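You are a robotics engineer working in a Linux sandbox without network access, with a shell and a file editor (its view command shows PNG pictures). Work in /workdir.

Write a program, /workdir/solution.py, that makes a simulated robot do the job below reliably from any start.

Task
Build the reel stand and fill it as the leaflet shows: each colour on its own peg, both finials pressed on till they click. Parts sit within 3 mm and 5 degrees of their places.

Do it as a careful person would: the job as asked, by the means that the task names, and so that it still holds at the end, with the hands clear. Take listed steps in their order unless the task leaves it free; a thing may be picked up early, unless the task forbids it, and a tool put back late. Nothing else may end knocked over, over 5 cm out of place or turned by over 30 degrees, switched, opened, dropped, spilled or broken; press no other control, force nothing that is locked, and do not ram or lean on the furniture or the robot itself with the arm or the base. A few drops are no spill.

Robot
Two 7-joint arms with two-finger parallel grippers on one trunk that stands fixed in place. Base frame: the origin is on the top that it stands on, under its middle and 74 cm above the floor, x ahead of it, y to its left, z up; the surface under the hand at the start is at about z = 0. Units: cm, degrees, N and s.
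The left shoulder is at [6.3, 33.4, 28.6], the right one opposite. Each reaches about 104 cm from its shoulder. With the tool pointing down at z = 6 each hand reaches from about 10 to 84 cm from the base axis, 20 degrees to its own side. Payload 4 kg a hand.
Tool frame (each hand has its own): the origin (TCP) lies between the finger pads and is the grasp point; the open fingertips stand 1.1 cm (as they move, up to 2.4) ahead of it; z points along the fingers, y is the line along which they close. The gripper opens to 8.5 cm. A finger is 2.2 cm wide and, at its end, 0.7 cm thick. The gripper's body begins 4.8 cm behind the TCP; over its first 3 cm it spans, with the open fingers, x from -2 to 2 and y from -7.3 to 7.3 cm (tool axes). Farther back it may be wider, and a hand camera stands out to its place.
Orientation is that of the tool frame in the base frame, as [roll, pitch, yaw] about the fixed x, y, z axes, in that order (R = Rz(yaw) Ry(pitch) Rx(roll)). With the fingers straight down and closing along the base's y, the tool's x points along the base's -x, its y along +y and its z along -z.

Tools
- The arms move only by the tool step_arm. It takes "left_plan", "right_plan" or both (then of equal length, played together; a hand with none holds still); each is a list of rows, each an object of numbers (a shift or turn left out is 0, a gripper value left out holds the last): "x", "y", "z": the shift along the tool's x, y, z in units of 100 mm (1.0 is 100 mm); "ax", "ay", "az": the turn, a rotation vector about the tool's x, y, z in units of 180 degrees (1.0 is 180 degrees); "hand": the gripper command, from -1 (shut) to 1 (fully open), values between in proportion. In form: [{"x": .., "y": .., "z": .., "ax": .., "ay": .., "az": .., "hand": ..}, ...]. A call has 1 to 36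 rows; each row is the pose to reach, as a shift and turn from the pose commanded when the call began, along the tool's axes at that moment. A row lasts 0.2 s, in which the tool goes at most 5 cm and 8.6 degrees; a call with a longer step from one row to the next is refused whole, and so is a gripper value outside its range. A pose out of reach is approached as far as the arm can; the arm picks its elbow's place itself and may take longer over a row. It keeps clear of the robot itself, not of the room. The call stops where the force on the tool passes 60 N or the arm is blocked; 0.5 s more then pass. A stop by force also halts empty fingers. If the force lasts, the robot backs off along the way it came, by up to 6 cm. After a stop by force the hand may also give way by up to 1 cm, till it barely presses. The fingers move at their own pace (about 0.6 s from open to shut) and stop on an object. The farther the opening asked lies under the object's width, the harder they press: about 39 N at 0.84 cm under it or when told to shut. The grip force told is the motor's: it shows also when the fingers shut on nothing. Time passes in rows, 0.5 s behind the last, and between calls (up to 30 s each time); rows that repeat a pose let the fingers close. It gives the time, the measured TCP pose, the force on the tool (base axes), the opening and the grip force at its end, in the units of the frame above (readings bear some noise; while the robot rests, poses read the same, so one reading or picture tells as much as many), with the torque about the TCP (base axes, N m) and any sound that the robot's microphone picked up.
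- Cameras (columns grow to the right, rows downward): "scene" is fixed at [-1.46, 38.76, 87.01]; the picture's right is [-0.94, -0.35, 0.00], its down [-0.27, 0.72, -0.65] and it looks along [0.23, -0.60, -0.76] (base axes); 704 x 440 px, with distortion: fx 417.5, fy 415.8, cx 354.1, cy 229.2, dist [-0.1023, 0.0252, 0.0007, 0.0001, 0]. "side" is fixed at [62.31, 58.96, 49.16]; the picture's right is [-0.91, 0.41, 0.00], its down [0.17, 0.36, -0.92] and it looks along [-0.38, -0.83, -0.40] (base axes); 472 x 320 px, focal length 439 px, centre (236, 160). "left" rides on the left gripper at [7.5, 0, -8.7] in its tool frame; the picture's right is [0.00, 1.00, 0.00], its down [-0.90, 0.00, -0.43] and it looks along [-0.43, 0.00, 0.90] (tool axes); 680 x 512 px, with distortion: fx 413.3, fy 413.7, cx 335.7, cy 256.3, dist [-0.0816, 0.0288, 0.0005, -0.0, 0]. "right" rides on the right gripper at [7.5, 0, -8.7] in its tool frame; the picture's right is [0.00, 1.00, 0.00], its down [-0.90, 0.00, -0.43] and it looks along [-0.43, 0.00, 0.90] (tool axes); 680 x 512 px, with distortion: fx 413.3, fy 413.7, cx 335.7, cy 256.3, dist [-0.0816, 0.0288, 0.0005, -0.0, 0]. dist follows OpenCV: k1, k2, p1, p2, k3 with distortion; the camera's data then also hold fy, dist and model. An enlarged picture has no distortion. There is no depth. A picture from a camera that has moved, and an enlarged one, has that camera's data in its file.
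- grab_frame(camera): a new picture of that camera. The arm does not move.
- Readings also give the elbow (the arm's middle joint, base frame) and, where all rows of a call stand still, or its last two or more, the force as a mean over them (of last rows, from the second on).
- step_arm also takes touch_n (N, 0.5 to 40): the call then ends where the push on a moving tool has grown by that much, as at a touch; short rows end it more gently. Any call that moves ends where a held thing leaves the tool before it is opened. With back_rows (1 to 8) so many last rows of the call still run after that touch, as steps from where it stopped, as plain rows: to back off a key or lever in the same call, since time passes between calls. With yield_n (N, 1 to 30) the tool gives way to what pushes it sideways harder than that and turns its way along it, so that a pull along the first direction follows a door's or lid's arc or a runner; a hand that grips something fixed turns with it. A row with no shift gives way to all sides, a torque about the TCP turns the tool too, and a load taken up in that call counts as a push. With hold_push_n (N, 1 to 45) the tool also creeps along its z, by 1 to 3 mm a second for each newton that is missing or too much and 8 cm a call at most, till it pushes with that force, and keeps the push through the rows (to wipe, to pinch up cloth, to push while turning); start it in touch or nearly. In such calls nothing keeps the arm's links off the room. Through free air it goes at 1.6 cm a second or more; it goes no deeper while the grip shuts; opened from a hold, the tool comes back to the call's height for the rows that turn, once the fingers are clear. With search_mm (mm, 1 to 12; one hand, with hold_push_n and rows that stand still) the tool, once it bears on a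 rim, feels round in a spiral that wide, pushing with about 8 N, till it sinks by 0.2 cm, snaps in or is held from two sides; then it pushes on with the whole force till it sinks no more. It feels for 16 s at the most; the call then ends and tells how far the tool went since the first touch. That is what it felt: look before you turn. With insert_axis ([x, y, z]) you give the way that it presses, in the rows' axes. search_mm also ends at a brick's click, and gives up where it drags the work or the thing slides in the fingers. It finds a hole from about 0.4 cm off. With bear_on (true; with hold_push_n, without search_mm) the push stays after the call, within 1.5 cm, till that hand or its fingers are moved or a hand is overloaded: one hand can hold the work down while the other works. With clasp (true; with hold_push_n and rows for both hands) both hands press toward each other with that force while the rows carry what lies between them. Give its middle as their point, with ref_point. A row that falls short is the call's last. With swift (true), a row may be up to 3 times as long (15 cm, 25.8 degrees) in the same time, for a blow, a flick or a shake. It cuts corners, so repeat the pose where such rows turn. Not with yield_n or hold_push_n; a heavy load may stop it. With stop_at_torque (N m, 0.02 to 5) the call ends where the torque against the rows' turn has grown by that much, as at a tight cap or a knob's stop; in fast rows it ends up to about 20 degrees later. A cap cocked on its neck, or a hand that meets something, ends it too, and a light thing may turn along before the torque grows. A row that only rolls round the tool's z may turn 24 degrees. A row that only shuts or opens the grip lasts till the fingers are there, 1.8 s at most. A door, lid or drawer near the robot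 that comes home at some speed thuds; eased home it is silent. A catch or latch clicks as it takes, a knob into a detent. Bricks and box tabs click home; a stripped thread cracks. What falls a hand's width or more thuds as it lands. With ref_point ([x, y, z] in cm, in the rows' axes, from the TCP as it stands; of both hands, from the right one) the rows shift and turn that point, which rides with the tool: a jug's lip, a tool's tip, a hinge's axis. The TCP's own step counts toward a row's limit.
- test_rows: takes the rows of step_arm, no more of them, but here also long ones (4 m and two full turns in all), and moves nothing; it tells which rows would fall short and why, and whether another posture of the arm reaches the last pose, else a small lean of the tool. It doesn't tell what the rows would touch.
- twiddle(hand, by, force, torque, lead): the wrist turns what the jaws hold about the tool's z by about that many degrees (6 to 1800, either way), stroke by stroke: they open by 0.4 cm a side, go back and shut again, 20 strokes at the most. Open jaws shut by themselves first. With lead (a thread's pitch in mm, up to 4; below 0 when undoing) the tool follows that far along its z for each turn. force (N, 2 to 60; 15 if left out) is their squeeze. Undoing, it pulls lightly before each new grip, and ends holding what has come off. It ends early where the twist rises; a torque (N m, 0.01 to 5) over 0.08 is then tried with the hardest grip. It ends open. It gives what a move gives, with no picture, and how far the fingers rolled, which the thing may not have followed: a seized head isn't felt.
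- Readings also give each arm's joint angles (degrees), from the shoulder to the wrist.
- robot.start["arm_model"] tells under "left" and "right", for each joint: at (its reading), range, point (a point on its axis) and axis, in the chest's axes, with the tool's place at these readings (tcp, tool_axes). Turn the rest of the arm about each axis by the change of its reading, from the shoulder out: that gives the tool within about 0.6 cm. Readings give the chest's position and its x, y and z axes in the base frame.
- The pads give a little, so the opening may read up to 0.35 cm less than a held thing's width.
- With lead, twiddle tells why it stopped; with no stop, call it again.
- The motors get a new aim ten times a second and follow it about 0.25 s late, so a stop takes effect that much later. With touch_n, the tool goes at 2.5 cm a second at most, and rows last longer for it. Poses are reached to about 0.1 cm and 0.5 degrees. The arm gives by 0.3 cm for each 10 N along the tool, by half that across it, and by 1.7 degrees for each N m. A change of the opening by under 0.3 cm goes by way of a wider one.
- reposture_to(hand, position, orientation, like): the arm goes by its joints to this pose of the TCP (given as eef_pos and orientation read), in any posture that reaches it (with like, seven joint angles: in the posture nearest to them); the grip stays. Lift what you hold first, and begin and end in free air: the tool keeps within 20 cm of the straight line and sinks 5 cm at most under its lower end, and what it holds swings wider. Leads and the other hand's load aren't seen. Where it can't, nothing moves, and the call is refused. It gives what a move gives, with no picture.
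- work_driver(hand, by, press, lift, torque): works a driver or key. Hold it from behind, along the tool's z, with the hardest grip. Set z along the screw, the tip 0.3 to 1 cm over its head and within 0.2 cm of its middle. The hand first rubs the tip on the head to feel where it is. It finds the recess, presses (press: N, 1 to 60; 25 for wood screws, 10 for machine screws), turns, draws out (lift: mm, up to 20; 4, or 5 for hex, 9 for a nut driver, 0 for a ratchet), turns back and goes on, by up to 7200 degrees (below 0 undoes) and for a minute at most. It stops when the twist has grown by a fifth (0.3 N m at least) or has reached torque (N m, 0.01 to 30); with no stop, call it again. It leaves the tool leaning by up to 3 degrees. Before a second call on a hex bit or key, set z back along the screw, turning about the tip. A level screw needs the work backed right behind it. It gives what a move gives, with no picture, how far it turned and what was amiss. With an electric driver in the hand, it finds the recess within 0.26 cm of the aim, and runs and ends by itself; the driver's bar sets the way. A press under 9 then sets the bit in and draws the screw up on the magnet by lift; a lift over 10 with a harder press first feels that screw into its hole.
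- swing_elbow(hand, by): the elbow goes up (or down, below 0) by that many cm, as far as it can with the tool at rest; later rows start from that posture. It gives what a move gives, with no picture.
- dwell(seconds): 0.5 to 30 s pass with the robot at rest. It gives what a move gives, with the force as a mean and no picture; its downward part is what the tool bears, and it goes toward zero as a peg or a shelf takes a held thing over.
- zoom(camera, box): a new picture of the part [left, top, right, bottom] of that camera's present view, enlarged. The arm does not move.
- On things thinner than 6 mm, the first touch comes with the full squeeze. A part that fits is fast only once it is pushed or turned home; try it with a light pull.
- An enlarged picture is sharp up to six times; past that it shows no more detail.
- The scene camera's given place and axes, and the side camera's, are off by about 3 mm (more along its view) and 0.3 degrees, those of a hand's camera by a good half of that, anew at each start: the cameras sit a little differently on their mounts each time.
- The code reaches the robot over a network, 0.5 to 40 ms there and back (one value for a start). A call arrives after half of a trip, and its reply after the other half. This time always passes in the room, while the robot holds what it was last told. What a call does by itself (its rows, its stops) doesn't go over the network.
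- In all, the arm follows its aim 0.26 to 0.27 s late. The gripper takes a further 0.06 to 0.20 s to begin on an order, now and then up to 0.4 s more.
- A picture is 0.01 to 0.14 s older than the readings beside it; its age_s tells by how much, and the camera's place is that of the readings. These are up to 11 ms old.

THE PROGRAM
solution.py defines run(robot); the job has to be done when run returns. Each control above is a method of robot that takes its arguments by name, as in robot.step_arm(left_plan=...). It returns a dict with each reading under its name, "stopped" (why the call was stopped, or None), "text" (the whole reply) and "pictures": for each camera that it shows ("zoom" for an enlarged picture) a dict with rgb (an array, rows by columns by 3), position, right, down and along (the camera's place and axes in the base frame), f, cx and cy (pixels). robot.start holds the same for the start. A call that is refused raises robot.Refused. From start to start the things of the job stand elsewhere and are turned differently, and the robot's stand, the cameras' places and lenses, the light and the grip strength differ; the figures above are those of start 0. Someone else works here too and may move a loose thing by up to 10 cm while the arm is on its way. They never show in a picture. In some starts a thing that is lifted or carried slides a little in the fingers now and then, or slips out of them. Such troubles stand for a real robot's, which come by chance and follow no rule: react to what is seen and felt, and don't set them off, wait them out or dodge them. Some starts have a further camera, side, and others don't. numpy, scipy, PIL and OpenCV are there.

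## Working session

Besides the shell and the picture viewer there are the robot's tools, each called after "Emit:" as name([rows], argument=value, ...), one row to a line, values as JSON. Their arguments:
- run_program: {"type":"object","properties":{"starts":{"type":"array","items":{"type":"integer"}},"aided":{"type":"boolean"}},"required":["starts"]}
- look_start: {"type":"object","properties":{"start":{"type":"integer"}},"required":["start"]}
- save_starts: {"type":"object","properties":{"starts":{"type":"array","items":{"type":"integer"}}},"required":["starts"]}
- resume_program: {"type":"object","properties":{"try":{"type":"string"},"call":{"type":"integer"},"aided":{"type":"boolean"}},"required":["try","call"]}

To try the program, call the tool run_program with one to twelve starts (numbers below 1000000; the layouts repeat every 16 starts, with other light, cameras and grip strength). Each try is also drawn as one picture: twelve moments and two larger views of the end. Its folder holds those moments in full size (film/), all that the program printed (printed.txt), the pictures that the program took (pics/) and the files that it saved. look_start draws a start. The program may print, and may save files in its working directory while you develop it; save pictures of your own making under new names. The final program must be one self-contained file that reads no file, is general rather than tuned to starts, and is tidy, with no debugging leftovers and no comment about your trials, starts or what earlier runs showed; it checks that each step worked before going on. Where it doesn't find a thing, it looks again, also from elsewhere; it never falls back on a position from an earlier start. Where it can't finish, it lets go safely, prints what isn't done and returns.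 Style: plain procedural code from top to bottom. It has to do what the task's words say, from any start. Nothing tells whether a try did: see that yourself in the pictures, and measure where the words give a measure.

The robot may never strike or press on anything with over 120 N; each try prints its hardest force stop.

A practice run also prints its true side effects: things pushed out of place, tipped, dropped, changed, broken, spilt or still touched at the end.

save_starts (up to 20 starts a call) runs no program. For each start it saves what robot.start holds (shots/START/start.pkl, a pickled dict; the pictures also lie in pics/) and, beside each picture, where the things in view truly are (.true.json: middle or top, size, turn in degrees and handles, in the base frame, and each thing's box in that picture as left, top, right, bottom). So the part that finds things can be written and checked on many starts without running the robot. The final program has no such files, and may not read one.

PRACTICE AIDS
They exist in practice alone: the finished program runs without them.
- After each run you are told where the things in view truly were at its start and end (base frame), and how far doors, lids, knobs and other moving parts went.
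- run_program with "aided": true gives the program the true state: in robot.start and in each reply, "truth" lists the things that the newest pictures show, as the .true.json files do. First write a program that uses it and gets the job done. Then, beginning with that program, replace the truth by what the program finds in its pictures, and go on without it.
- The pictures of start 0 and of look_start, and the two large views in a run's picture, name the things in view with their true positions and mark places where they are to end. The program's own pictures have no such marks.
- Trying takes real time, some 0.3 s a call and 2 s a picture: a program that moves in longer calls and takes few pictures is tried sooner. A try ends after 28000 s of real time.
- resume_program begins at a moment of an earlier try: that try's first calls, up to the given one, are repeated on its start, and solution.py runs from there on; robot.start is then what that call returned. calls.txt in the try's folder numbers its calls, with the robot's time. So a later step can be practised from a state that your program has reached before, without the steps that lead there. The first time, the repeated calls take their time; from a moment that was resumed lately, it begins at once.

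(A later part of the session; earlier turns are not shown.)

```bash
cd /workdir; cat src/10_geometry.py src/15_parts.py
```

```text
"""Builds the reel stand and fills it as its leaflet shows.

Lengths are in cm and angles in degrees; a pose is a 4 x 4 matrix. The parts are found in the hand
cameras' pictures by fitting their edges, every grasp and way is checked against a model of the arms
and of the room, and every step is checked by sight before the next one begins.
"""
import cv2
import numpy as np
from scipy.optimize import linear_sum_assignment
from scipy.spatial.distance import cdist
from scipy.spatial.transform import Rotation

# ------------------------------------------------------------------------------------------ poses


def shift(x=0.0, y=0.0, z=0.0):
    pose = np.eye(4)
    pose[:3, 3] = x, y, z
    return pose


def turn(x=0.0, y=0.0, z=0.0):
    """The pose turned by this rotation vector."""
    pose = np.eye(4)
    pose[:3, :3] = cv2.Rodrigues(np.radians([x, y, z]))[0]
    return pose


def swung(pose, yaw):
    """The pose turned about the upright through its origin."""
    return shift(*pose[:3, 3]) @ turn(z=yaw) @ shift(*-pose[:3, 3]) @ pose


def inverse(pose):
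    return np.linalg.inv(pose)


def carry(pose, points):
    return np.asarray(points, float) @ pose[:3, :3].T + pose[:3, 3]


def unit(vectors):
    return vectors / (np.linalg.norm(vectors, axis=-1, keepdims=True) + 1e-12)


def wrap(angle):
    return (angle + 180) % 360 - 180


def bearing(x, y):
    return np.degrees(np.arctan2(y, x))


def turn_of(pose):
    return Rotation.from_matrix(pose[:3, :3]).as_rotvec(degrees=True)


def angle_between(a, b):
    return np.degrees(np.arccos(np.clip(np.sum(unit(np.asarray(a)) * unit(np.asarray(b)), -1), -1, 1)))


def gap_between(a, b):
    return np.linalg.norm(a[:3, 3] - b[:3, 3])


def blend(a, b, share):
    """The pose that lies this share of the straight way from a to b."""
    step = inverse(a) @ b
    return a @ shift(*share * step[:3, 3]) @ turn(*share * turn_of(step))


# ------------------------------------------------------------------------------------------ parts
# A solid is (middle, half sizes, 1 for an upright cylinder or 0 for a box). An edge sample is (point,
# direction, radius, shade): with a radius it stands for the outline of a round thing about that point,
# and its shade tells which side is the lighter one, if that is known; with half a shade both may be alike.
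# The stand's x runs to the right and its y to the back, as seen from its front.

# The reels in the leaflet's order, by rows from the top left, each with its label's tint: the logarithms
# of red over green, of blue over green, and of its brightness over that of the reel's white rim.
TINTS = {"red": (0.96, -0.04, -0.66), "orange": (0.62, -0.68, -0.46), "yellow": (0.18, -1.02, -0.3),
         "green": (-0.49, -0.43, -0.68), "teal": (-0.73, -0.03, -0.53), "blue": (-0.16, 0.54, -0.64),
         "purple": (0.39, 0.55, -0.54), "pink": (0.45, 0.12, -0.15), "white": (0.05, -0.06, 0.0),
         "grey": (0.05, -0.06, -0.3), "brown": (0.36, -0.29, -0.78), "black": (0.05, -0.06, -1.0)}
SLOT_X, SLOT_FLOOR, BASE_TOP = 10.5, 1.0, 1.8
STEPS = ((4.0, 7.6), (-1.0, 5.1), (-6.0, 2.6))
POST_Y, POST_TOP, PIN_TOP, PIN_LENGTH = 7.5, 13.55, 16.8, 1.6
PEGS_X = (-6.9, -2.3, 2.3, 6.9)
RAIL_TOP, PEG_TOP, BAR_TOP, REEL_TOP = 1.2, 4.4, 2.2, 4.4


def box(x0, x1, y0, y1, z0, z1):
    return [(x0 + x1) / 2, (y0 + y1) / 2, (z0 + z1) / 2, (x1 - x0) / 2, (y1 - y0) / 2, (z1 - z0) / 2, 0]


def cylinder(x, y, radius, z0, z1):
    return [x, y, (z0 + z1) / 2, radius, radius, (z1 - z0) / 2, 1]


def line(a, b, spacing=0.4, radius=0.0, shade=0):
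    a, b = np.array(a, float), np.array(b, float)
    count = max(2, int(round(np.linalg.norm(b - a) / spacing)))
    return np.array([[*a + (i + 0.5) / count * (b - a), *unit(b - a), radius, shade] for i in range(count)])


def oblong(x0, x1, y0, y1, z, shade=0):
    corners = [(x0, y0, z), (x1, y0, z), (x1, y1, z), (x0, y1, z)]
    return np.vstack([line(corners[i - 1], corners[i], 0.5 if size > 6 else 0.25, shade=shade)
                      for i, size in enumerate((y1 - y0, x1 - x0) * 2)])


def ring(x, y, z, radius, count, shade=0, bulge=0.0):
    return np.array([[x + radius * np.cos(a), y + radius * np.sin(a), z, -np.sin(a), np.cos(a), 0, bulge, shade]
                     for a in np.arange(count) * 2 * np.pi / count])


def rod(x, y, radius, z0, z1):
    return np.vstack([line((x, y, z0), (x, y, z1), 0.25, side * radius) for side in (-1, 1)])


def peg(x, y, radius, z0, z1):
    return np.vstack([rod(x, y, radius, z0, z1 - 0.2), ring(x, y, z0, radius, 8), ring(x, y, z1, radius - 0.1, 8)])


def ball(z, radius, count):
    slopes, angles = np.linspace(-0.95, 0.95, count), 2.39996 * np.arange(count)
    return np.array([[0, 0, z, np.sqrt(1 - s * s) * np.cos(a), np.sqrt(1 - s * s) * np.sin(a), s, radius, 0]
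                     for s, a in zip(slopes, angles)])


def both_faces(edges, top):
    """These edges of a part, and their like on its underside."""
    return np.vstack([edges, edges * [1, 1, -1, 1, 1, 1, 1, -1] + [0, 0, top, 0, 0, 0, 0, 0]])


def slat(half, top, bore):
    face = [oblong(-11.99, 11.99, -half, half, top)] + [ring(x, 0, top, bore, 12, -1) for x in (-SLOT_X, SLOT_X)]
    return np.vstack([both_faces(np.vstack(face), top)]
                     + [line((x, y, 0), (x, y, top)) for x in (-11.99, 11.99) for y in (-half, half)])


SOLIDS = {
    "base": np.array([box(-12.5, 12.5, -9.7, 9.7, 0, BASE_TOP)]),
    "leaflet": np.array([box(x + 0.6, 16, -20.9, 20.9, 0, 1.73 * x + 1) for x in np.arange(0, 15.5, 1.25)]),
    "cheek": np.array([box(-0.885, 0.885, y - 2.5, 8.5, 0, z) for y, z in STEPS]
                      + [box(-0.885, 0.885, 6.5, 8.5, 0, POST_TOP), cylinder(0, POST_Y, 0.3, POST_TOP, PIN_TOP - 0.15)]
                      + [cylinder(0, y, 0.3, z, z + PIN_LENGTH - 0.15) for y, z in STEPS]),
    "rail": np.array([box(-12, 12, -1.8, 1.8, 0, RAIL_TOP)]
                     + [cylinder(x, 0, 0.275, RAIL_TOP, PEG_TOP - 0.15) for x in PEGS_X]),
    "bar": np.array([box(-12, 12, -0.9, 0.9, 0, BAR_TOP)]),
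    "reel": np.array([cylinder(0, 0, 1.37, 0, REEL_TOP)]
                     + [cylinder(0, 0, 1.43, z, z + 0.22) for z in (0, REEL_TOP - 0.22)]),
    "finial": np.array([cylinder(0, 0, 0.89, 0, 2.38), cylinder(0, 0, 1.06, 1.55, 2.05),
                        cylinder(0, 0, 0.5, 2.3, 2.64)]),
}
PROFILE = ([(8.5, 0), (-8.5, 0)] + [(y + end, z) for y, z in STEPS[::-1] for end in (-2.5, 2.5)]
           + [(6.5, POST_TOP), (8.5, POST_TOP)])
EDGES = {
    "base": np.vstack([oblong(-12.47, 12.47, -9.67, 9.67, BASE_TOP, 1)]
                      + [oblong(x - 0.98, x + 0.98, -8.57, 8.57, BASE_TOP, -1) for x in (-SLOT_X, SLOT_X)]),
    "leaflet": np.vstack([line((0, -21, 0.2), (0, 21, 0.2), 0.6, shade=-1)]
                         + [line((0, y, 0.2), (9, y, 15.8), 0.8) for y in (-21, 21)]),
    "cheek": np.vstack([line((x, *PROFILE[i - 1]), (x, *PROFILE[i])) for i in range(10) for x in (-0.875, 0.875)]
                       + [line((-0.8, *PROFILE[i]), (0.8, *PROFILE[i]), 0.25) for i in (0, 1, 2, 4, 6, 8, 9)]
                       + [peg(0, y, 0.3, z, z + PIN_LENGTH) for y, z in STEPS]
                       + [peg(0, POST_Y, 0.3, POST_TOP, PIN_TOP)]),
    "rail": np.vstack([slat(1.79, RAIL_TOP, 0.375)] + [peg(x, 0, 0.275, RAIL_TOP, PEG_TOP) for x in PEGS_X]),
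    "bar": slat(0.897, BAR_TOP, 0.39),
    "reel": np.vstack([ring(0, 0, z, 1.29, 40, 1, 0.17) for z in (0.1, REEL_TOP - 0.1)] + [rod(0, 0, 1.375, 0.5, 3.9)]
                      + [both_faces(ring(0, 0, z, radius, count, shade), REEL_TOP) for z, radius, count, shade in
                         ((REEL_TOP, 1.34, 20, -0.5), (REEL_TOP, 0.515, 12, 0.5), (REEL_TOP, 0.37, 16, -1),
                          (0.33, 1.38, 28, -0.5))]),
    "finial": np.vstack([ball(1.8, 1.1, 60), rod(0, 0, 0.9, 0.1, 1.1), ring(0, 0, 0, 0.89, 32),
                         ring(0, 0, 0, 0.3, 12, 1)]),
}
# What is printed on both sides of the bar, and where.
LETTERING = np.array([[sign == "#" for sign in row] for row in (
    "   ###  ######  ##       ## ###  ##   ##   ######   ############  ### ######   ######    ##    ######   ",
    " ##     ###     ###  ##  #  ###  ###  #  ###   ##   #  ##    ##   ##   ##  ##  ##   #    ###   ###  ##  ",
    " ####   ###      ## ###  #  ###  #### #  ##            ##    ###  ##   ##  ##  ##       ####   ###  ### ",
    "  ##### #####    ########   ###  # ####  ##            ##    #######   #####   #####    # ###   ##  ### ",
    "     ## ###      #### ###   ###  #  ###  ##   ###      ##    ##   ##   ## ##   ##      ######   ##  ### ",
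    " #   ## ###   #   ##  ###   ###  #   ##  ###  ###      ##    ##   ##   ## ###  ##    # #   ###  ##  ##  ",
    " ####    ######        #    ### ##    #    #####       ###   ###  ### ###   ############    ## ######   ")], float)
LETTERED = np.array([[[x, -0.9, z] for x in np.linspace(-7.1, 7.1, 104)] for z in np.linspace(1.62, 0.66, 7)])
# The edges of the fully open fingers, in the tool's frame.
FINGER_EDGES = np.vstack([line((x0, side * y0, z0), (x1, side * y1, z1), 0.1) for side in (-1, 1)
                          for x0, x1, y0, y1, z0, z1 in
                          ((1.06, 1.06, 4.42, 4.88, 0.838, 0.838), (1.06, 1.06, 4.5, 4.88, -2.577, -2.577),
                           (1.06, 1.06, 4.95, 4.95, -2.4, 0.7), (-1.06, -1.06, 4.241, 4.241, -2.3, 0.6),
                           (-0.7, 0.7, 4.286, 4.286, 1.19, 1.19))])

COUNTS = {"base": 1, "leaflet": 1, "cheek": 2, "rail": 3, "bar": 1, "reel": 12, "finial": 2}
ROUND = ("reel", "finial")
# The moves that leave a part looking the same.
SPINS = [turn(z=spin) for spin in range(0, 360, 15)]
TWINS = {"cheek": np.array(SPINS[:1]), "rail": np.array(SPINS[::12]), "bar": np.array(SPINS[::12]),
         "reel": np.array(SPINS + [shift(z=REEL_TOP) @ turn(x=180) @ spin for spin in SPINS]),
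         "finial": np.array(SPINS)}


def fill(solids):
    """Balls (middle, radius) that fill these solids."""
    balls = []
    for solid in solids:
        radius = solid[3:6].min()
        spans = [np.linspace(radius - half, half - radius, int(np.ceil((half - radius) / max(0.7, radius / 2))) + 1)
                 for half in solid[3:6]]
        offsets = np.stack(np.meshgrid(*spans), -1).reshape(-1, 3)
        balls += [[*solid[:3] + offset, radius] for offset in offsets
                  if not solid[6] or np.hypot(*offset[:2]) + radius < solid[3] + 0.01]
    return np.array(balls)


BALLS = {kind: fill(solids) for kind, solids in SOLIDS.items()}
BALLS["finial"] = np.array([[0, 0, 0.89, 0.89], [0, 0, 1.68, 1.04]])


def resting(kind, attitude, level=0.0):
    """The pose of a part turned like this, with its middle over the origin and its lowest point at this level."""
    middles, corners = carry(attitude, BALLS[kind][:, :3]), carry(attitude, EDGES[kind][:, :3])
    x, y, _ = (middles.min(0) + middles.max(0)) / 2
    return shift(-x, -y, level - min(corners[:, 2].min(), (middles[:, 2] - BALLS[kind][:, 3]).min())) @ attitude


# The ways in which a part can rest on the table. From each, one move can turn it into an earlier one.
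RESTS = {kind: [resting(kind, attitude) for attitude in [np.eye(4)] + attitudes] for kind, attitudes in
         {"cheek": [turn(y=90), turn(y=-90)], "rail": [turn(x=90)], "reel": [turn(y=90)],
          "bar": [turn(y=90), turn(x=90), turn(x=180)], "finial": [turn(y=83.6), turn(y=180)]}.items()}


def evened(kind, pose):
    """The part's pose in the plain rest on the table that this pose comes close to, or else the pose itself."""
    points, middle = EDGES[kind][:, :3], BALLS[kind][:, :3].mean(0)
    error, rest, twin = min(((np.abs(carry(pose @ twin, points) - carry(rest, points))[:, 2].max(), rest, twin)
                             for rest in RESTS[kind] for twin in TWINS[kind]), key=lambda option: option[0])
    even = turn(z=bearing(*(pose @ twin @ inverse(rest))[:2, 0])) @ rest
    return shift(*(carry(pose @ twin, middle) - carry(even, middle))[:2]) @ even if error < 0.5 else pose


def misfit(kind, pose, goal):
    """How far any point of a part at this pose is from where it would be at the goal."""
    points = BALLS[kind][:, :3]
    return min(np.linalg.norm(carry(pose @ twin, points) - carry(goal, points), axis=1).max() for twin in TWINS[kind])
```

```bash
cd /workdir; cat src/60_planning.py src/70_handling.py
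```

```text
# ------------------------------------------------------------------------------------------ choosing grasps

HOVER = 9.0
ALONG, ACROSS = (0, 180), (-90, 90)
# Grips on a part in one of its rests: the rest's number, the pads' middle (x, y) from the part's origin, the height of
# their lowest corner, how far they reach past their middle, the camera's sides, the width, and how much it is avoided.
GRIPS = {
    "cheek": [(0, 0, -0.3, 2.0, 1.5, [-90], 1.8, 0), (0, 0, 0, 3.0, 1.0, [-90], 1.8, 0.1),
              (0, 0, 2.7, 5.2, 1.1, [-90], 1.8, 0.15), (0, 0, POST_Y, 10.8, 1.3, [-90], 1.8, 0.4),
              (0, 0, POST_Y, 10.8, 1.3, ALONG, 2.0, 0.6)]
    + [(rest, side * x, y, 0.15, 0.5, sides, width, cost)
       for rest, side in ((1, 1), (2, -1)) for x, y, sides, width, cost in
       ((9.8, POST_Y, ALONG, 2.0, 1.0), (11.8, POST_Y, ALONG, 2.0, 1.1), (2.55, -2.7, ACROSS, 5.1, 1.3),
        (1.3, -7.8, ACROSS, 2.6, 1.5))],
    "rail": [(0, x, 0, 0.2, 0.5, [0], 3.6, cost) for x, cost in ((3, 0), (0, 0.2), (-3, 0.5), (8, 1.0), (-8, 1.2))]
    + [(0, x, 0, 1.5, 1.1, [90], 5.15, 0.8 + abs(x) / 15) for x in (0, 4.6, -4.6)]
    + [(1, x, -2.9, 0.3, 1.0, ACROSS, 5.15, 0.8 + abs(x) / 15) for x in (0, 4.6, -4.6)]
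    + [(1, x, -0.6, 2.0, 0.8, ALONG, 1.2, 1.1 + abs(x) / 15) for x in (0, 4.6, -4.6, 9, -9)],
    "bar": [(0, 4.6, 0, 0.4, 0.9, [0], 1.8, 0), (0, 7, 0, 0.4, 0.9, [0], 1.8, 0.4),
            (0, 4.6, 0, 1.2, 0.5, [0], 1.8, 0.5)]
    + [(0, x, 0, 0.3, 0.6, [0], 1.8, 0.9 + abs(x) / 30) for x in (0, -5, 9.5, -9.5)]
    + [(rest, x, y, 0.15, 0.5, ALONG, width, 1.0 + abs(x) / 30)
       for rest, y, width in ((2, -1.1, 2.2), (3, 0, 1.8)) for x in (0, 5, -5, 9.5, -9.5)],
    "reel": [(0, 0, 0, 2.0, 1.2, [0], 2.9, 0), (0, 0, 0, 2.8, 0.8, [0], 2.9, 0.2),
             (1, 2.2, 0, 0.25, 1.0, [0], 2.9, 0.5), (1, 3.2, 0, 0.5, 0.7, ALONG, 2.9, 0.6),
             (1, 2.2, 0, 0.8, 0.7, [90], 4.4, 0.9), (1, 4.1, 0, 0.5, 0.6, ALONG, 2.9, 1.1),
             (1, 2.2, 0, 1.9, 0.4, [90], 4.4, 1.3), (0, 0, 0, 3.5, 0.4, [0], 2.9, 1.3)],
    "finial": [(0, 0, 0, 0.5, 1.2, [0], 2.16, 0), (0, 0, 0, 1.3, 0.5, [0], 2.16, 0.6),
               (1, 1.8, 0, 0.05, 0.5, ALONG, 2.16, 0.8), (1, 2.3, 0, 0.3, 0.4, ALONG, 2.16, 1.3),
               (1, 1.3, 0, 0.3, 0.4, ALONG, 2.16, 1.3), (1, 1.4, 0, 0.3, 0.6, [90], 2.9, 1.2),
               (2, 0, 0, 0.05, 0.2, [0], 2.16, 1.0)],
}
PITCHES = (0, 12, -12, 24, -24, 36, -36, 48, -48, 60, -60)
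BEST_PITCH = {"bar": -24}  # From there the camera sees both ends of it.
BEST_HOLD = 1.7  # About the highest merit that a hold can have.


def grasps_of(kind):
    """The tool's poses in a part's frame, each with its cost and its width, the cheapest first."""
    found = []
    for number, x, y, low, reach, sides, width, cost in GRIPS[kind]:
        hand, rest = np.vstack([finger_balls(width + 1), HAND_BALLS]), RESTS[kind][number]
        for heading, pitch in ((heading, pitch) for heading in sides for pitch in PITCHES):
            height = low + reach * np.cos(np.radians(pitch)) + 1.1 * abs(np.sin(np.radians(pitch)))
            pads = tool_pose((x + rest[0, 3], y + rest[1, 3], height), heading, pitch)
            pose = inverse(rest) @ pads @ shift(z=reach - fingertip(width))
            if (distance_to(np.eye(4), SOLIDS[kind], carry(pose, hand[:, :3])) - hand[:, 3]).min() > 0.3:
                found.append((cost + abs(pitch - BEST_PITCH.get(kind, 0)) / 120 + (pitch < 0) * 0.05, width, pose))
    return sorted(found, key=lambda grasp: grasp[0])


GRASPS = {kind: grasps_of(kind) for kind in GRIPS}


def gaps_above(hand, poses, opening, thing, place):
    """For each pose on the part at this place, the hand's least clearance there and on its way up."""
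    chain = np.array([backed_off(pose, height) for pose in poses for height in (0, 1.2, 2.5, 4.5, 6.5, HOVER)])
    gaps = clearance(hand, chain, opening, but=[thing, OTHER[hand]])
    if thing["kind"] not in ROUND:
        balls = np.vstack([finger_balls(opening + 0.5), HAND_BALLS])
        points = balls[:, :3] @ chain[:, :3, :3].swapaxes(1, 2) + chain[:, None, :3, 3]
        gaps[(distance_to(place, SOLIDS[thing["kind"]], points) - balls[:, 3]).min(1) < 0.05] = -1
    return gaps.reshape(len(poses), -1).min(1)


def best_hold(hand, place, grasp, opening, thing):
    """The merit and the twin of the best way to hold a part at this place; the merit is negative if there is none."""
    twins = TWINS[thing["kind"]]
    poses = place @ twins @ grasp
    able = (poses[:, 2, 2] < -0.45) & (np.abs(poses[:, 2, 1]) < 0.72)
    able[able] = joint_room(hand, poses[able]) > 0
    if not able.any():
        return -1, None
    twins, poses = twins[able], poses[able]
    hovers = np.array([backed_off(pose, HOVER) for pose in poses])
    rooms = np.minimum(joint_room(hand, poses), joint_room(hand, hovers))
    gaps = gaps_above(hand, poses, opening, thing, place)
    shown = unhidden(poses[0, :3, 3], (hovers @ MOUNT)[:, :3, 3], bodies([thing]) + [(np.eye(4), TRUNK)], 0.5)
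    merits = (2 * np.minimum(gaps, 0.5) + 0.02 * np.minimum(gaps, 3) + 0.3 * shown + 0.05 * np.minimum(rooms, 6)
              + 0.001 * rooms - np.abs(postures(hand, poses)[0][:, 6]) / 3000) * (1 - np.abs(poses[:, 2, 1]) / 2)
    pinches_another = clearance(hand, poses, opening - 1.0, but=[thing, OTHER[hand]]) < -0.05
    merits[(gaps < 0.05) | (rooms < 0) | pinches_another] = -1
    return merits.max(), twins[merits.argmax()]


def plan_move(thing, start, goal, holds):
    """The best hand and grasp to take a part from start to goal, or None. Holds once rated are kept in holds."""
    best = {"merit": -np.inf}
    for number, (cost, width, grasp) in enumerate(GRASPS[thing["kind"]]):
        for hand in ARMS:
            merit, twins = 2 * BEST_HOLD - 2 * cost - 0.5 * ARMS[hand]["parked"], []
            for place, opening in ((start, width + 0.7), (goal, width + 0.5)):
                if merit > best["merit"] and (hand, number) not in thing["failed"]:
                    key = (place.tobytes(), hand, number, opening)
                    if key not in holds:
                        holds[key] = best_hold(hand, place, grasp, opening, thing)
                    merit += holds[key][0] - BEST_HOLD if holds[key][0] > 0 else -np.inf
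                    twins.append(holds[key][1])
            if len(twins) == 2 and merit > best["merit"]:
                best = {"hand": hand, "width": width, "grasp": grasp, "take_twin": twins[0], "give_twin": twins[1],
                        "merit": merit, "key": (hand, number)}
    return best if "hand" in best else None


def free_spots(thing, rest, near, count):
    """So many poses for a part in this rest on the table's freest places, the more the nearer to this point."""
    balls = BALLS[thing["kind"]]
    spots = patch(near[0], near[1], 45, 0)
    spots = spots[(spots[:, 0] > 12) & (spots[:, 0] < 62) & (spots[:, 1] < WORLD["left_end"])]
    turns = [turn(z=yaw) @ rest for yaw in ([0] if thing["kind"] in ROUND and upright(rest) else range(0, 360, 45))]
    poses = np.array([shift(*spot) @ one for spot in spots[np.argsort(np.linalg.norm(spots[:, :2] - near[:2], axis=1))]
                      for one in turns])
    points = balls[:, :3] @ poses[:, :3, :3].swapaxes(1, 2) + poses[:, None, :3, 3]
    beyond_kit = (shift(y=WORLD["left_end"] + 8), np.array([box(-99, 99, 0, 99, -9, 99)]))
    gaps = np.full(len(poses), 3.0)
    for pose, solids in obstacles([thing]) + [beyond_kit]:
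        gaps = np.minimum(gaps, (distance_to(pose, solids, points) - balls[:, 3]).min(1))
        poses, points, gaps = poses[gaps > 0.8], points[gaps > 0.8], gaps[gaps > 0.8]
    poses = poses[gaps >= np.sort(gaps)[-count:].min(initial=3.0)]
    return poses[np.unique((np.linspace(0, 1, count, False) ** 2 * len(poses)).astype(int))[:len(poses)]]


def plan_stopover(thing, goal):
    """A spot on the table that brings a part a move nearer to its goal, and the plan to put it there."""
    start, rests, holds = thing["pose"], RESTS[thing["kind"]], {}
    best_merit, best = -np.inf, (None, None)
    for number, rest in enumerate(rests[:1] if upright(start) else rests):
        for rank, spot in enumerate(free_spots(thing, rest, start[:3, 3], 50)):
            plan = plan_move(thing, start, spot, holds)
            merit = -np.inf if plan is None else plan["merit"] - rank / 60 - number
            if merit + 2 * BEST_HOLD <= best_merit:
                continue
            places = [shift(*spot[:2, 3]) @ turn(z=yaw) @ earlier
                      for earlier in rests[:number] for yaw in (0, 90, 180, 270)] or [goal]
            onward = next(filter(None, (plan_move(thing, spot, place, holds) for place in places)), {"merit": -9})
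            if merit + onward["merit"] > best_merit:
                best_merit, best = merit + onward["merit"], (spot, plan)
        if best_merit > (-5 if number else -np.inf):
            break
    return best


def widest_opening(hand, pose, width, thing):
    for extra in (2.4, 1.6, 1.0, 0.7):
        if gaps_above(hand, [pose], width + extra, thing, thing["pose"])[0] > extra / 4:
            break
    return width + extra
# ------------------------------------------------------------------------------------------ taking and placing

# How far over its seat each part first meets what it goes onto, and how far off it a part may seem that is home.
ENTRIES = {"cheek": BASE_TOP - SLOT_FLOOR, "rail": PIN_LENGTH, "reel": PEG_TOP - RAIL_TOP, "bar": PIN_TOP - POST_TOP,
           "finial": PIN_TOP - POST_TOP - BAR_TOP}
LEEWAYS = {"cheek": 0.42, "rail": 0.4, "reel": 0.8, "bar": 0.7, "finial": 1.0}
# A cheek goes into its slot heel first: its height over the rim, its shift along the slot, and its tilt.
CHEEK_ENTRY = ((0.45, -0.25, -2), (-0.1, -0.25, -2), (-0.1, 0.1, -2), (-0.35, 0.06, 0))
# A rail or the bar that stays on a pin's tip is lifted and aimed a little differently.
AIMS = (np.eye(4), shift(0.12), shift(-0.12), turn(z=0.7), turn(z=-0.7), np.eye(4))


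def rise(robot, hand, height, pace=2.0, **options):
    return glide(robot, hand, shift(z=height) @ aimed_pose(hand), pace, **options)


def take(robot, thing, plan):
    """Looks at a part from close by, grips it and lifts it. False if the plan has to be made anew."""
    hand, width, arm = plan["hand"], plan["width"], ARMS[plan["hand"]]
    grasp = plan["take_twin"] @ plan["grasp"]
    planned = thing["pose"] @ grasp
    clear_of_top = carry(thing["pose"], BALLS[thing["kind"]][:, :3])[:, 2].max() + 5 - planned[2, 3]
    if not go(robot, hand, [backed_off(planned, height) for height in (max(HOVER, clear_of_top), HOVER)], width + 2.4):
        thing["failed"].append(plan["key"])
        return False
    see_things([look(robot, hand)], [thing])
    pose = thing["pose"] @ grasp
    moved = np.abs(carry(pose, HAND_BALLS[:, :3]) - carry(planned, HAND_BALLS[:, :3])).max() > 1
    if thing["state"] != "loose" or moved or gaps_above(hand, [pose], width + 0.7, thing, thing["pose"])[0] < 0:
        return False
    above = backed_off(pose, gap_between(aimed_pose(hand), planned))
    follow(robot, hand, paced([aimed_pose(hand), above], 0.5) + [above], widest_opening(hand, pose, width, thing))
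    if not glide(robot, hand, backed_off(pose, 0.3), 1.0, touch_n=5)["stopped"]:
        settle(robot, hand, pose)
        set_opening(robot, hand, 0)
        if -0.6 < arm["opening"] - width < 0.2:
            thing.update(clicked=False, in_hand=inverse(hand_pose(hand)) @ thing["pose"] @ plan["take_twin"])
            if learn_load(look(robot, hand), thing) or len(thing["failed"]) > 1:
                thing["state"], arm["holds"] = "held", thing
                rise(robot, hand, 5)
                return True
        set_opening(robot, hand, max(arm["opening"], width) + 0.8)
    thing["failed"].append(plan["key"])
    glide(robot, hand, above)
    see_things([look(robot, hand)], [thing])
    return False


def release(robot, hand, width, state):
    """Lets the held part go where it stands, and lifts the hand off it."""
    arm = ARMS[hand]
    thing, arm["holds"] = arm["holds"], None
    thing.update(state=state, pose=hand_pose(hand) @ thing["in_hand"])
    set_opening(robot, hand, min(widest_opening(hand, hand_pose(hand), width, thing), width + 1.6))
    glide(robot, hand, backed_off(aimed_pose(hand), HOVER))


def set_down(robot, plan, spot):
    """Puts the held part on a free spot of the table. False if there is no way there."""
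    hand, thing = plan["hand"], ARMS[plan["hand"]]["holds"]
    place = spot @ plan["give_twin"]
    if not go(robot, hand, [shift(z=5) @ place @ inverse(thing["in_hand"])]):
        return False
    if see_load(look(robot, hand)):
        settle(robot, hand, shift(z=5) @ place @ inverse(thing["in_hand"]))
    if not rise(robot, hand, -4.4, 1.0, touch_n=3)["stopped"]:
        rise(robot, hand, -1.4, 0.2, touch_n=3)
    release(robot, hand, plan["width"], "loose")
    thing.update(pose=spot, failed=[])
    see_things([look(robot, hand)], [thing])
    return True


def put_away(robot, plan):
    """Puts the held part on a near free spot, or else on whatever is under it."""
    hand, thing = plan["hand"], ARMS[plan["hand"]]["holds"]
    holds = [(spot, *best_hold(hand, spot, inverse(thing["in_hand"]), plan["width"] + 1.6, thing))
             for rest in RESTS[thing["kind"]] for spot in free_spots(thing, rest, hand_pose(hand)[:3, 3], 60)]
    for spot, _, twin in [hold for hold in holds if hold[1] > 0.8][:6]:
        if set_down(robot, dict(plan, give_twin=twin), spot):
            return
    rise(robot, hand, -hand_pose(hand)[2, 3], 0.5, touch_n=3)
    release(robot, hand, plan["width"], "lost")


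def seat_pose(step):
    """Where a step's part belongs, by where the parts that carry it were last seen."""
    places = [under["thing"]["pose"] @ inverse(under["seat"]) @ step["seat"] for under in step["on"]]
    left, right = carry(places[0], [-SLOT_X, 0, 0]), carry(places[-1], [SLOT_X, 0, 0])
    return shift(*(left + right) / 2) @ turn(z=bearing(*(right - left)[:2]))


def over_seat(step, plan, height, lean=np.eye(4)):
    """The tool's pose that holds the part this high over its seat, and off it by the lean."""
    return (shift(z=height) @ seat_pose(step) @ lean @ plan["give_twin"]
            @ inverse(ARMS[plan["hand"]]["holds"]["in_hand"]))


def heights_left(step, plan):
    """How far the held part stands over its seat, where that is least and where it is most."""
    points = BALLS[step["kind"]][:, :3]
    held = hand_pose(plan["hand"]) @ ARMS[plan["hand"]]["holds"]["in_hand"]
    heights = (carry(held, points) - carry(seat_pose(step) @ plan["give_twin"], points))[:, 2]
    return heights.min(), heights.max()


def feel_for_hole(robot, hand):
    """Bears lightly straight down and feels around till the held part sinks."""
    pose = aimed_pose(hand)
    follow(robot, hand, [pose] * 8, hold_push_n=8, search_mm=3, insert_axis=(-pose[2, :3]).tolist())
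    ARMS[hand]["aim"] = ARMS[hand]["reading"]


def lower_home(robot, step, plan, attempt):
    """Lowers the held part from just over its seat, harder where it sticks. True if it goes home."""
    hand, kind, entry = plan["hand"], step["kind"], ENTRIES[step["kind"]]
    thing, may_feel = ARMS[hand]["holds"], kind in ROUND or kind == "cheek" and attempt > 1
    aim = AIMS[attempt if kind in ("rail", "bar") else 0]
    for height, along, tilt in CHEEK_ENTRY if kind == "cheek" else ((0.15, 0, 0), (-0.2, 0, 0)):
        lean = shift(y=along + 0.12 * (attempt % 3) * (along > 0)) @ turn(x=tilt)
        settle(robot, hand, over_seat(step, plan, entry + height, aim @ lean))
    stages = [(-0.3, force) for force in ((7, 14, 22, 30) if kind == "finial" else (4, 8, 14))]
    if kind == "bar":  # It is checked early, since with one end left on a pin's tip it would jam on the other pin.
        stages.insert(0, (entry - 0.7, 4))
    for height, force in stages:
        rise(robot, hand, height - heights_left(step, plan)[0] - force / 33, 0.25, touch_n=force)
        seen, (least, most) = see_load(look(robot, hand)), heights_left(step, plan)
        dbg("left", least, most, thing["clicked"])
        if thing["clicked"] if kind == "finial" else seen and most < 0.4:
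            return True
        on_rim = least > entry - 0.45
        if not seen or most - least > 0.45 or on_rim and not may_feel:
            return False
        if on_rim:
            feel_for_hole(robot, hand)
            may_feel = False
    return most < 0.2


def insert(robot, step, plan):
    """Carries the held part over its seat and lowers it home. False if that fails."""
    hand, entry = plan["hand"], ENTRIES[step["kind"]]
    hover, carriers = entry + 3 if step["kind"] in ROUND else HOVER, [under["thing"] for under in step["on"]]
    for attempt in range(len(AIMS)):
        if not go(robot, hand, [over_seat(step, plan, hover)]):
            return False
        view = look(robot, hand)
        if not see_load(view):
            return False
        if not see_stand(view, 0.5, carriers):
            view = look_over(robot, [hand], patch(*stand_pose()[:2, 3], 15), 130 * attempt)
            if view is not None:
                see_stand(view)
        elif gap_between(hand_pose(hand), over_seat(step, plan, hover)) < 0.8:
            glide(robot, hand, over_seat(step, plan, entry + 1.2), 1.5)
            settle(robot, hand, over_seat(step, plan, entry + 0.7))
            view = look(robot, hand)
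            if (see_load(view) and see_stand(view, 0.06, carriers)
                    and gap_between(hand_pose(hand), over_seat(step, plan, entry + 0.7)) < 0.8
                    and lower_home(robot, step, plan, attempt)):
                return True
            rise(robot, hand, hover - heights_left(step, plan)[0], 1.0)
    return False


def seated(view, step):
    """Whether the view shows the step's part home on its seat."""
    thing, kind, pose = step["thing"], step["kind"], seat_pose(step)
    spread = (0.04, 0.04, 0.5, 2 * (kind == "cheek"), 2 * (kind in ("rail", "bar")), 0)
    motion, _, share, _ = fit_parts([view], [(kind, pose)], bodies([thing]), pose, spread, (0.5, 0.25, 0.1))
    points = carry(pose, BALLS[kind][:, :3])
    proud = (carry(motion, points) - points)[:, 2].max()
    dbg("seated", step["name"], (motion @ pose - pose)[:3, 3], turn_of(motion), float(proud), np.zeros(3), float(share), _)
    return share > 0.45 and proud < LEEWAYS[kind]
```

```bash
cd /workdir; cat src/50_survey.py src/80_begin.py
```

```text
# ------------------------------------------------------------------------------------------ looking around

LOOKOUT_HEIGHT = 38.0
# The looks around the base once it is found: the hand, how far ahead and to the left of it, and the camera's heading.
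FIRST_LOOKS = (("left", 5, 12, 0), ("left", 5, 8, 90), ("left", 5, 32, 90), ("left", 0, 12, -90),
               ("right", 8, -10, 90), ("right", 8, -36, 90), ("right", 12, -20, 0), ("right", 5, -12, -100))


def stand_pose():
    return THINGS[0]["pose"]


def park(robot, hand, needed=np.array([[0, 0, -99, 0]])):
    """Takes this arm up and away from the stand, and out of the room (balls) that the other arm needs."""
    def margin(pose):
        balls = arm_balls(hand, pose)
        return min((cdist(balls[:, :3], needed[:, :3]) - balls[:, 3:] - needed[:, 3]).min(), 8)

    arm = ARMS[hand]
    if arm["parked"] and margin(None) > 4:
        return
    poses = np.array([tool_pose(carry(shift(*shoulder(hand)[:2]) @ turn(z=swing), [out, 0, 43]), swing + spin)
                      for out in (30, 19, 41, 52) for swing in SIDES[hand] * np.arange(-30, 81, 10)
                      for spin in (0, 90, -90)])
    poses = poses[(joint_room(hand, poses) > 0) & (clearance(hand, poses, arm["opening"], load_balls(hand)) > 3)]
    margins = np.array([margin(pose) for pose in poses])
    merits = (np.linalg.norm(poses[:, :2, 3] - [45, stand_pose()[1, 3]], axis=1) + SIDES[hand] * poses[:, 1, 3]
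              - 3 * np.abs(np.linalg.norm(poses[:, :2, 3] - shoulder(hand)[:2], axis=1) - 30) + 30 * margins)
    better = margins > (margin(None) + 1 if arm["parked"] else -99)
    arm["parked"] = travel(robot, hand, poses[better][np.argsort(-merits[better], kind="stable")][:9]) or arm["parked"]


def go(robot, hand, goals, opening=None):
    """Travels to one of the goals, once the other arm has made way."""
    way = from_polar(hand, np.concatenate(way_by(hand, *polar_ends(hand, goals[0]), 12, 0, -2)))
    park(robot, OTHER[hand], np.vstack([arm_balls(hand, pose) for pose in way[::-2]]))
    ARMS[hand]["parked"] = False
    return travel(robot, hand, goals, opening)


def lookouts(hand, points, weights, heading, earlier):
    """Poses high over the table from which this hand's camera sees these points, each with its merit."""
    middle, foot = np.average(points, 0, weights), shoulder(hand)[:2]
    poses, merits = [], []
    for spin in range(-180, 180, 30):
        for pitch in (10, -5, 25):
            pose = tool_pose((0, 0, LOOKOUT_HEIGHT), heading + spin, pitch)
            camera = pose @ MOUNT
            spot = (middle - on_level(camera[:3, 3], camera[:3, :3] @ [0, -0.15, 1], 0))[:2] - foot
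            pose[:2, 3] = foot + unit(spot) * np.clip(np.linalg.norm(spot), 28, 58)
            poses.append(pose)
            apart = min([gap_between(pose @ MOUNT, view["camera"]) for view in earlier] + [20])
            merits.append(apart / 40 - abs(spin) / 400 - abs(pitch - 10) / 200)
    poses = np.array(poses)
    free = (joint_room(hand, poses) > 3) & (poses[:, 0, 3] < 55)
    free[free] = clearance(hand, poses[free], ARMS[hand]["opening"], load_balls(hand), [OTHER[hand]]) > 3
    rated = []
    for pose, merit in zip(poses[free], np.array(merits)[free]):
        view = dict(WORLD["first"][hand], camera=pose @ MOUNT, tool=pose, other_arm=np.zeros((0, 4)))
        rated.append((merit + np.average(well_seen(view, points), weights=weights), hand, pose))
    return rated


def well_seen(view, points):
    return in_sight(view, points, bodies() + WORLD["walls"]) & (unit(points - view["camera"][:3, 3])[:, 2] < -0.72)


def look_over(robot, hands, points, heading, weights=None, earlier=()):
    """A view of these points from above, apart from earlier ones, with the camera toward about this heading.

    None if there is no way.
    """
    rated = sorted((lookout for hand in hands for lookout in lookouts(hand, points, weights, heading, earlier)),
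                   key=lambda lookout: -lookout[0])
    for hand in dict.fromkeys(hand for _, hand, _ in rated):
        poses = [pose for _, owner, pose in rated if owner == hand]
        if go(robot, hand, poses[:6], FULL_OPENING if ARMS[hand]["holds"] is None else None):
            return look(robot, hand)
    return None


def patch(x, y, half, z=3.0):
    """Points on a square, a little above the table."""
    steps = np.arange(-half, half + 0.1, 3)
    return np.array([[x + i, y + j, z] for i in steps for j in steps])


def search(robot, things, near, views):
    """Looks for these lost things patch by patch, first where the views haven't shown the table near this point.

    Once the work has begun, a thing may have fallen and upset others: then all of a patch is checked from three sides.
    """
    table = patch(near[0], near[1], 72)
    table = table[(table[:, 0] > -6) & (table[:, 0] < 72)]
    for pose, solids in WORLD["walls"] + [(np.eye(4), TRUNK)] + bodies():
        table = table[distance_to(pose, solids, table) > 0.5]
    begun, kinds = THINGS[0]["state"] == "placed", dict.fromkeys(thing["kind"] for thing in things)
    weights = np.exp(-np.linalg.norm(table[:, :2] - near[:2], axis=1) / 14)
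    for view in views:
        weights[well_seen(view, table)] *= 0.05
    for count in range(6):
        close = np.linalg.norm(table[::7, None] - table, axis=2) < 16
        chosen, fresh = close[(close @ weights).argmax()], []
        for heading in (90, -30, -150):
            if all(thing["state"] != "lost" for thing in things):
                return
            view = look_over(robot, ARMS, table[chosen], heading + 40 * count, weights[chosen], fresh)
            if view is not None:
                fresh.append(view)
                views.append(view)
                for some in () if begun else ([view], views):
                    claim(some, kinds)
        if begun and fresh:
            see_stand(min(fresh, key=lambda view: gap_between(view["camera"], stand_pose())))
            see_things(fresh, THINGS[2:], np.average(table[chosen], 0, weights[chosen]))
        weights[chosen] *= 0.4
        for view in fresh:
            weights[well_seen(view, table)] *= 0.5


def survey(robot):
    """Finds the parts, the leaflet and the walls, and calibrates the cameras. False if there is no base."""
    views = list(WORLD["first"].values())
    for view in views:
        ARMS[view["hand"]]["mount"] = shift(*camera_slide(view))
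        calibrated(view)
    find_walls(views)
    for hand, arm in ARMS.items():
        for _ in range(int(np.abs(postures(hand, arm["aim"][None])[0][0] - arm["joints"]).max() // 15) + 1):
            settle(robot, hand, aimed_pose(hand), 15)
    search(robot, THINGS[:1], stand_pose()[:3, 3], views)
    if THINGS[0]["state"] == "lost":
        return False
    x, y = stand_pose()[:2, 3]
    WORLD["left_end"] = y + 38
    for hand, ahead, aside, heading in FIRST_LOOKS:
        view = look_over(robot, [hand], patch(x + ahead, y + aside, 12, 8), heading)
        if view is not None:
            views.append(view)
            find_walls(views)
    calibrate(views, THINGS[:1])
    WORLD["walls"] = []
    claim(views, ["leaflet", "cheek", "rail"])
    calibrate(views, THINGS[:1] + [thing for thing in THINGS[2:] if thing["state"] == "loose"])
    claim(views)
    find_walls(views)
    search(robot, THINGS, stand_pose()[:3, 3], views)
    left_end = WORLD["left_end"] = max(carry(pose, solids[:, :3])[:, 1].max() for pose, solids in bodies())
    WORLD["unknown"] = [(np.eye(4), np.array([box(-20, 80, left_end + 18, left_end + 90, 0, 34)])),
                        (np.eye(4), np.array([box(53, 80, left_end + 5, left_end + 20, 0, 27)]))]
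    return True
# ------------------------------------------------------------------------------------------ the job


def begin(reply):
    """Sets up what is known before the first move."""
    THINGS[:] = [{"kind": kind, "state": "lost", "pose": shift(30), "tint": None, "failed": [], "searches": 0,
                  "clicked": False} for kind, count in COUNTS.items() for _ in range(count)]
    for hand in SIDES:
        ARMS[hand] = {"bias": np.zeros(3), "offset": np.zeros(3), "mount": np.eye(4), "holds": None, "parked": False}
    note(reply)
    for arm in ARMS.values():
        arm["aim"] = arm["reading"]
    WORLD.update(walls=[], bounds=[], left_end=150, unknown=[(np.eye(4), np.array([box(15, 80, -150, 150, -50, 29)]))],
                 first={hand: make_view(hand, reply["pictures"][hand]) for hand in SIDES})


def leaflet_steps():
    """The leaflet's steps in their order, each with its seat in the stand's frame and the steps that it rests on."""
    def step(name, kind, seat, on):
        return {"name": name, "kind": kind, "seat": seat, "on": on, "thing": None, "moves": 0}

    base = dict(step("base", "base", np.eye(4), []), thing=THINGS[0])
    cheeks = [step(f"{side} cheek", "cheek", shift(-sign * SLOT_X, 0, SLOT_FLOOR), [base])
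              for side, sign in SIDES.items()]
    rails = [step(f"{row} rail", "rail", shift(0, y, SLOT_FLOOR + z), cheeks)
             for row, (y, z) in zip(("top", "middle", "bottom"), STEPS)]
    reels = [step(f"{colour} reel", "reel", rails[i // 4]["seat"] @ shift(PEGS_X[i % 4], 0, RAIL_TOP), [rails[i // 4]])
             for i, colour in enumerate(TINTS)]
    bar = step("top bar", "bar", shift(0, POST_Y, SLOT_FLOOR + POST_TOP), cheeks)
    finials = [step(f"{side} finial", "finial", cheek["seat"] @ shift(0, POST_Y, POST_TOP + BAR_TOP), [cheek])
               for side, cheek in zip(SIDES, cheeks)]
    return cheeks + rails[::-1] + reels + [bar] + finials


def candidates(step):
    """The loose parts that can serve for a step."""
    if step["kind"] != "reel":
        return things_of(step["kind"], "loose")
    reels = [reel for reel in things_of("reel") if reel["tint"] is not None]
    costs = np.array([[((reel["tint"] - tint) ** 2).sum() for reel in reels] for tint in TINTS.values()])
    return [reels[j] for i, j in zip(*linear_sum_assignment(costs))
            if step["name"].startswith(list(TINTS)[i]) and reels[j]["state"] == "loose"]


def choose(step, goal):
    """The standing part that is best taken to this goal, and the plan for it (None if it needs a stop on the way)."""
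    plans = [(thing, plan_move(thing, thing["pose"], goal, {})) for thing in candidates(step) if upright(thing["pose"])]
    return max(plans, key=lambda pair: -99 if pair[1] is None else pair[1]["merit"], default=(None, None))


def choose_front(steps):
    """The base is the same both ways round: its front is the side toward the robot, unless that cramps the arms."""
    options = []
    for pose in (stand_pose(), stand_pose() @ turn(z=180)):
        before = [dict(thing) for thing in THINGS]
        merit = 2 * pose[0, 1]
        for step in steps:
            thing, plan = choose(step, pose @ step["seat"])
            merit += -3 if plan is None else plan["merit"]
            if thing is not None:
                thing.update(state="placed", pose=pose @ step["seat"])
        for thing, saved in zip(THINGS, before):
            thing.update(saved)
        options.append((merit, pose))
    THINGS[0].update(state="placed", pose=max(options, key=lambda option: option[0])[1])


def neighbours(thing):
    """The loose parts that lie close to this one, the closest first."""
    balls = carried_balls(thing["pose"], BALLS[thing["kind"]])
    gaps = [((distance_to(other["pose"], SOLIDS[other["kind"]], balls[:, :3]) - balls[:, 3]).min(), other)
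            for other in THINGS[2:] if other["state"] == "loose" and other is not thing]
    return [other for gap, other in sorted(gaps, key=lambda pair: pair[0]) if gap < 2.8]


def rearrange(robot, thing, goal):
    """Puts a part where it can be gripped better, or moves away one that hems it in. False if neither can be done."""
    for one in [thing] + neighbours(thing):
        spot, plan = plan_stopover(one, goal if one is thing else one["pose"])
        if plan is not None:
            dbg("STEP", "shift", one["kind"], plan["hand"], plan["key"], one["pose"][:3, 3], one["pose"][2, :3], spot[:3, 3], spot[2, :3])
            if take(robot, one, plan) and not set_down(robot, plan, spot):
                put_away(robot, plan)
            return True
    tried, thing["failed"] = thing["failed"], []
    return bool(tried)


def advance(robot, step):
    """Makes the next move toward having a step's part on its seat. False if there is none to make."""
    for thing in THINGS[2:]:
        if thing["state"] == "lost" and thing["searches"] < (1 if candidates(step) else 2):
            thing["searches"] += 1
            search(robot, [thing], thing["pose"][:3, 3] + 2 * (thing["searches"] - 1), [])
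            return True
    seat, kind = seat_pose(step), step["kind"]
    for thing in candidates(step):
        if misfit(kind, thing["pose"], seat) < LEEWAYS[kind] and (thing["clicked"] or kind != "finial"):
            dbg("home", step["name"], float(misfit(kind, thing["pose"], seat)))
            step["thing"] = thing
            thing.update(state="placed", pose=seat)
            return True
    if any(rearrange(robot, thing, seat) for thing in candidates(step) if not upright(thing["pose"])):
        return True
    thing, plan = choose(step, seat)
    if plan is None:
        return thing is not None and rearrange(robot, thing, seat)
    dbg("STEP", step["name"], plan["hand"], plan["key"], thing["pose"][:2, 3], None)
    if not take(robot, thing, plan):
        return True
    if not insert(robot, step, plan):
        put_away(robot, plan)
        thing["failed"].append(plan["key"])
        return True
    release(robot, plan["hand"], plan["width"], "placed")
    step["thing"] = thing
    thing.update(pose=seat_pose(step), clicked=True)
    view = look(robot, plan["hand"])
    if not (see_stand(view) and seated(view, step)):
        thing["state"] = "lost"
    return True


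def check_all(robot):
    """Looks at the finished stand from three sides for parts that have left their seats since they were put there."""
    views = []
    for heading in (90, -30, -150):
        view = look_over(robot, ARMS, patch(*stand_pose()[:2, 3], 9, 15), heading, None, views)
        if view is not None and see_stand(view):
            views.append(view)
    if len(views) > 1:
        see_things(views, [], stand_pose()[:3, 3])


def undone(steps):
    """The steps whose parts aren't on their seats, or no longer are."""
    for step in steps:
        if step["thing"] is not None and step["thing"]["state"] != "placed":
            step["thing"] = None
    return [step for step in steps if step["thing"] is None]


def build(robot, steps):
    """Works on the first step that isn't done, till there is none or it gets no further."""
    while undone(steps):
        step = undone(steps)[0]
        step["moves"] += 1
        try:
            if step["moves"] > 36 or not advance(robot, step):
                return
        except Slipped as slip:
            hand = slip.args[0]
            print(f"A part slipped out of the {hand} hand at the step: {step['name']}.")
            set_opening(robot, hand, 2.0)
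            glide(robot, hand, backed_off(aimed_pose(hand), 12), 1.5)


def run(robot):
    """Finds the kit, follows the leaflet step by step, checks the whole, and takes the hands away."""
    begin(robot.start)
    steps = leaflet_steps()
    if survey(robot):
        choose_front(steps)
        build(robot, steps)
    if not undone(steps):
        check_all(robot)
        build(robot, steps)
    for hand in ARMS:
        park(robot, hand)
    left = ", ".join(step["name"] for step in undone(steps))
    print(f"Not done: {left}." if left else "The reel stand is built and filled.")
```

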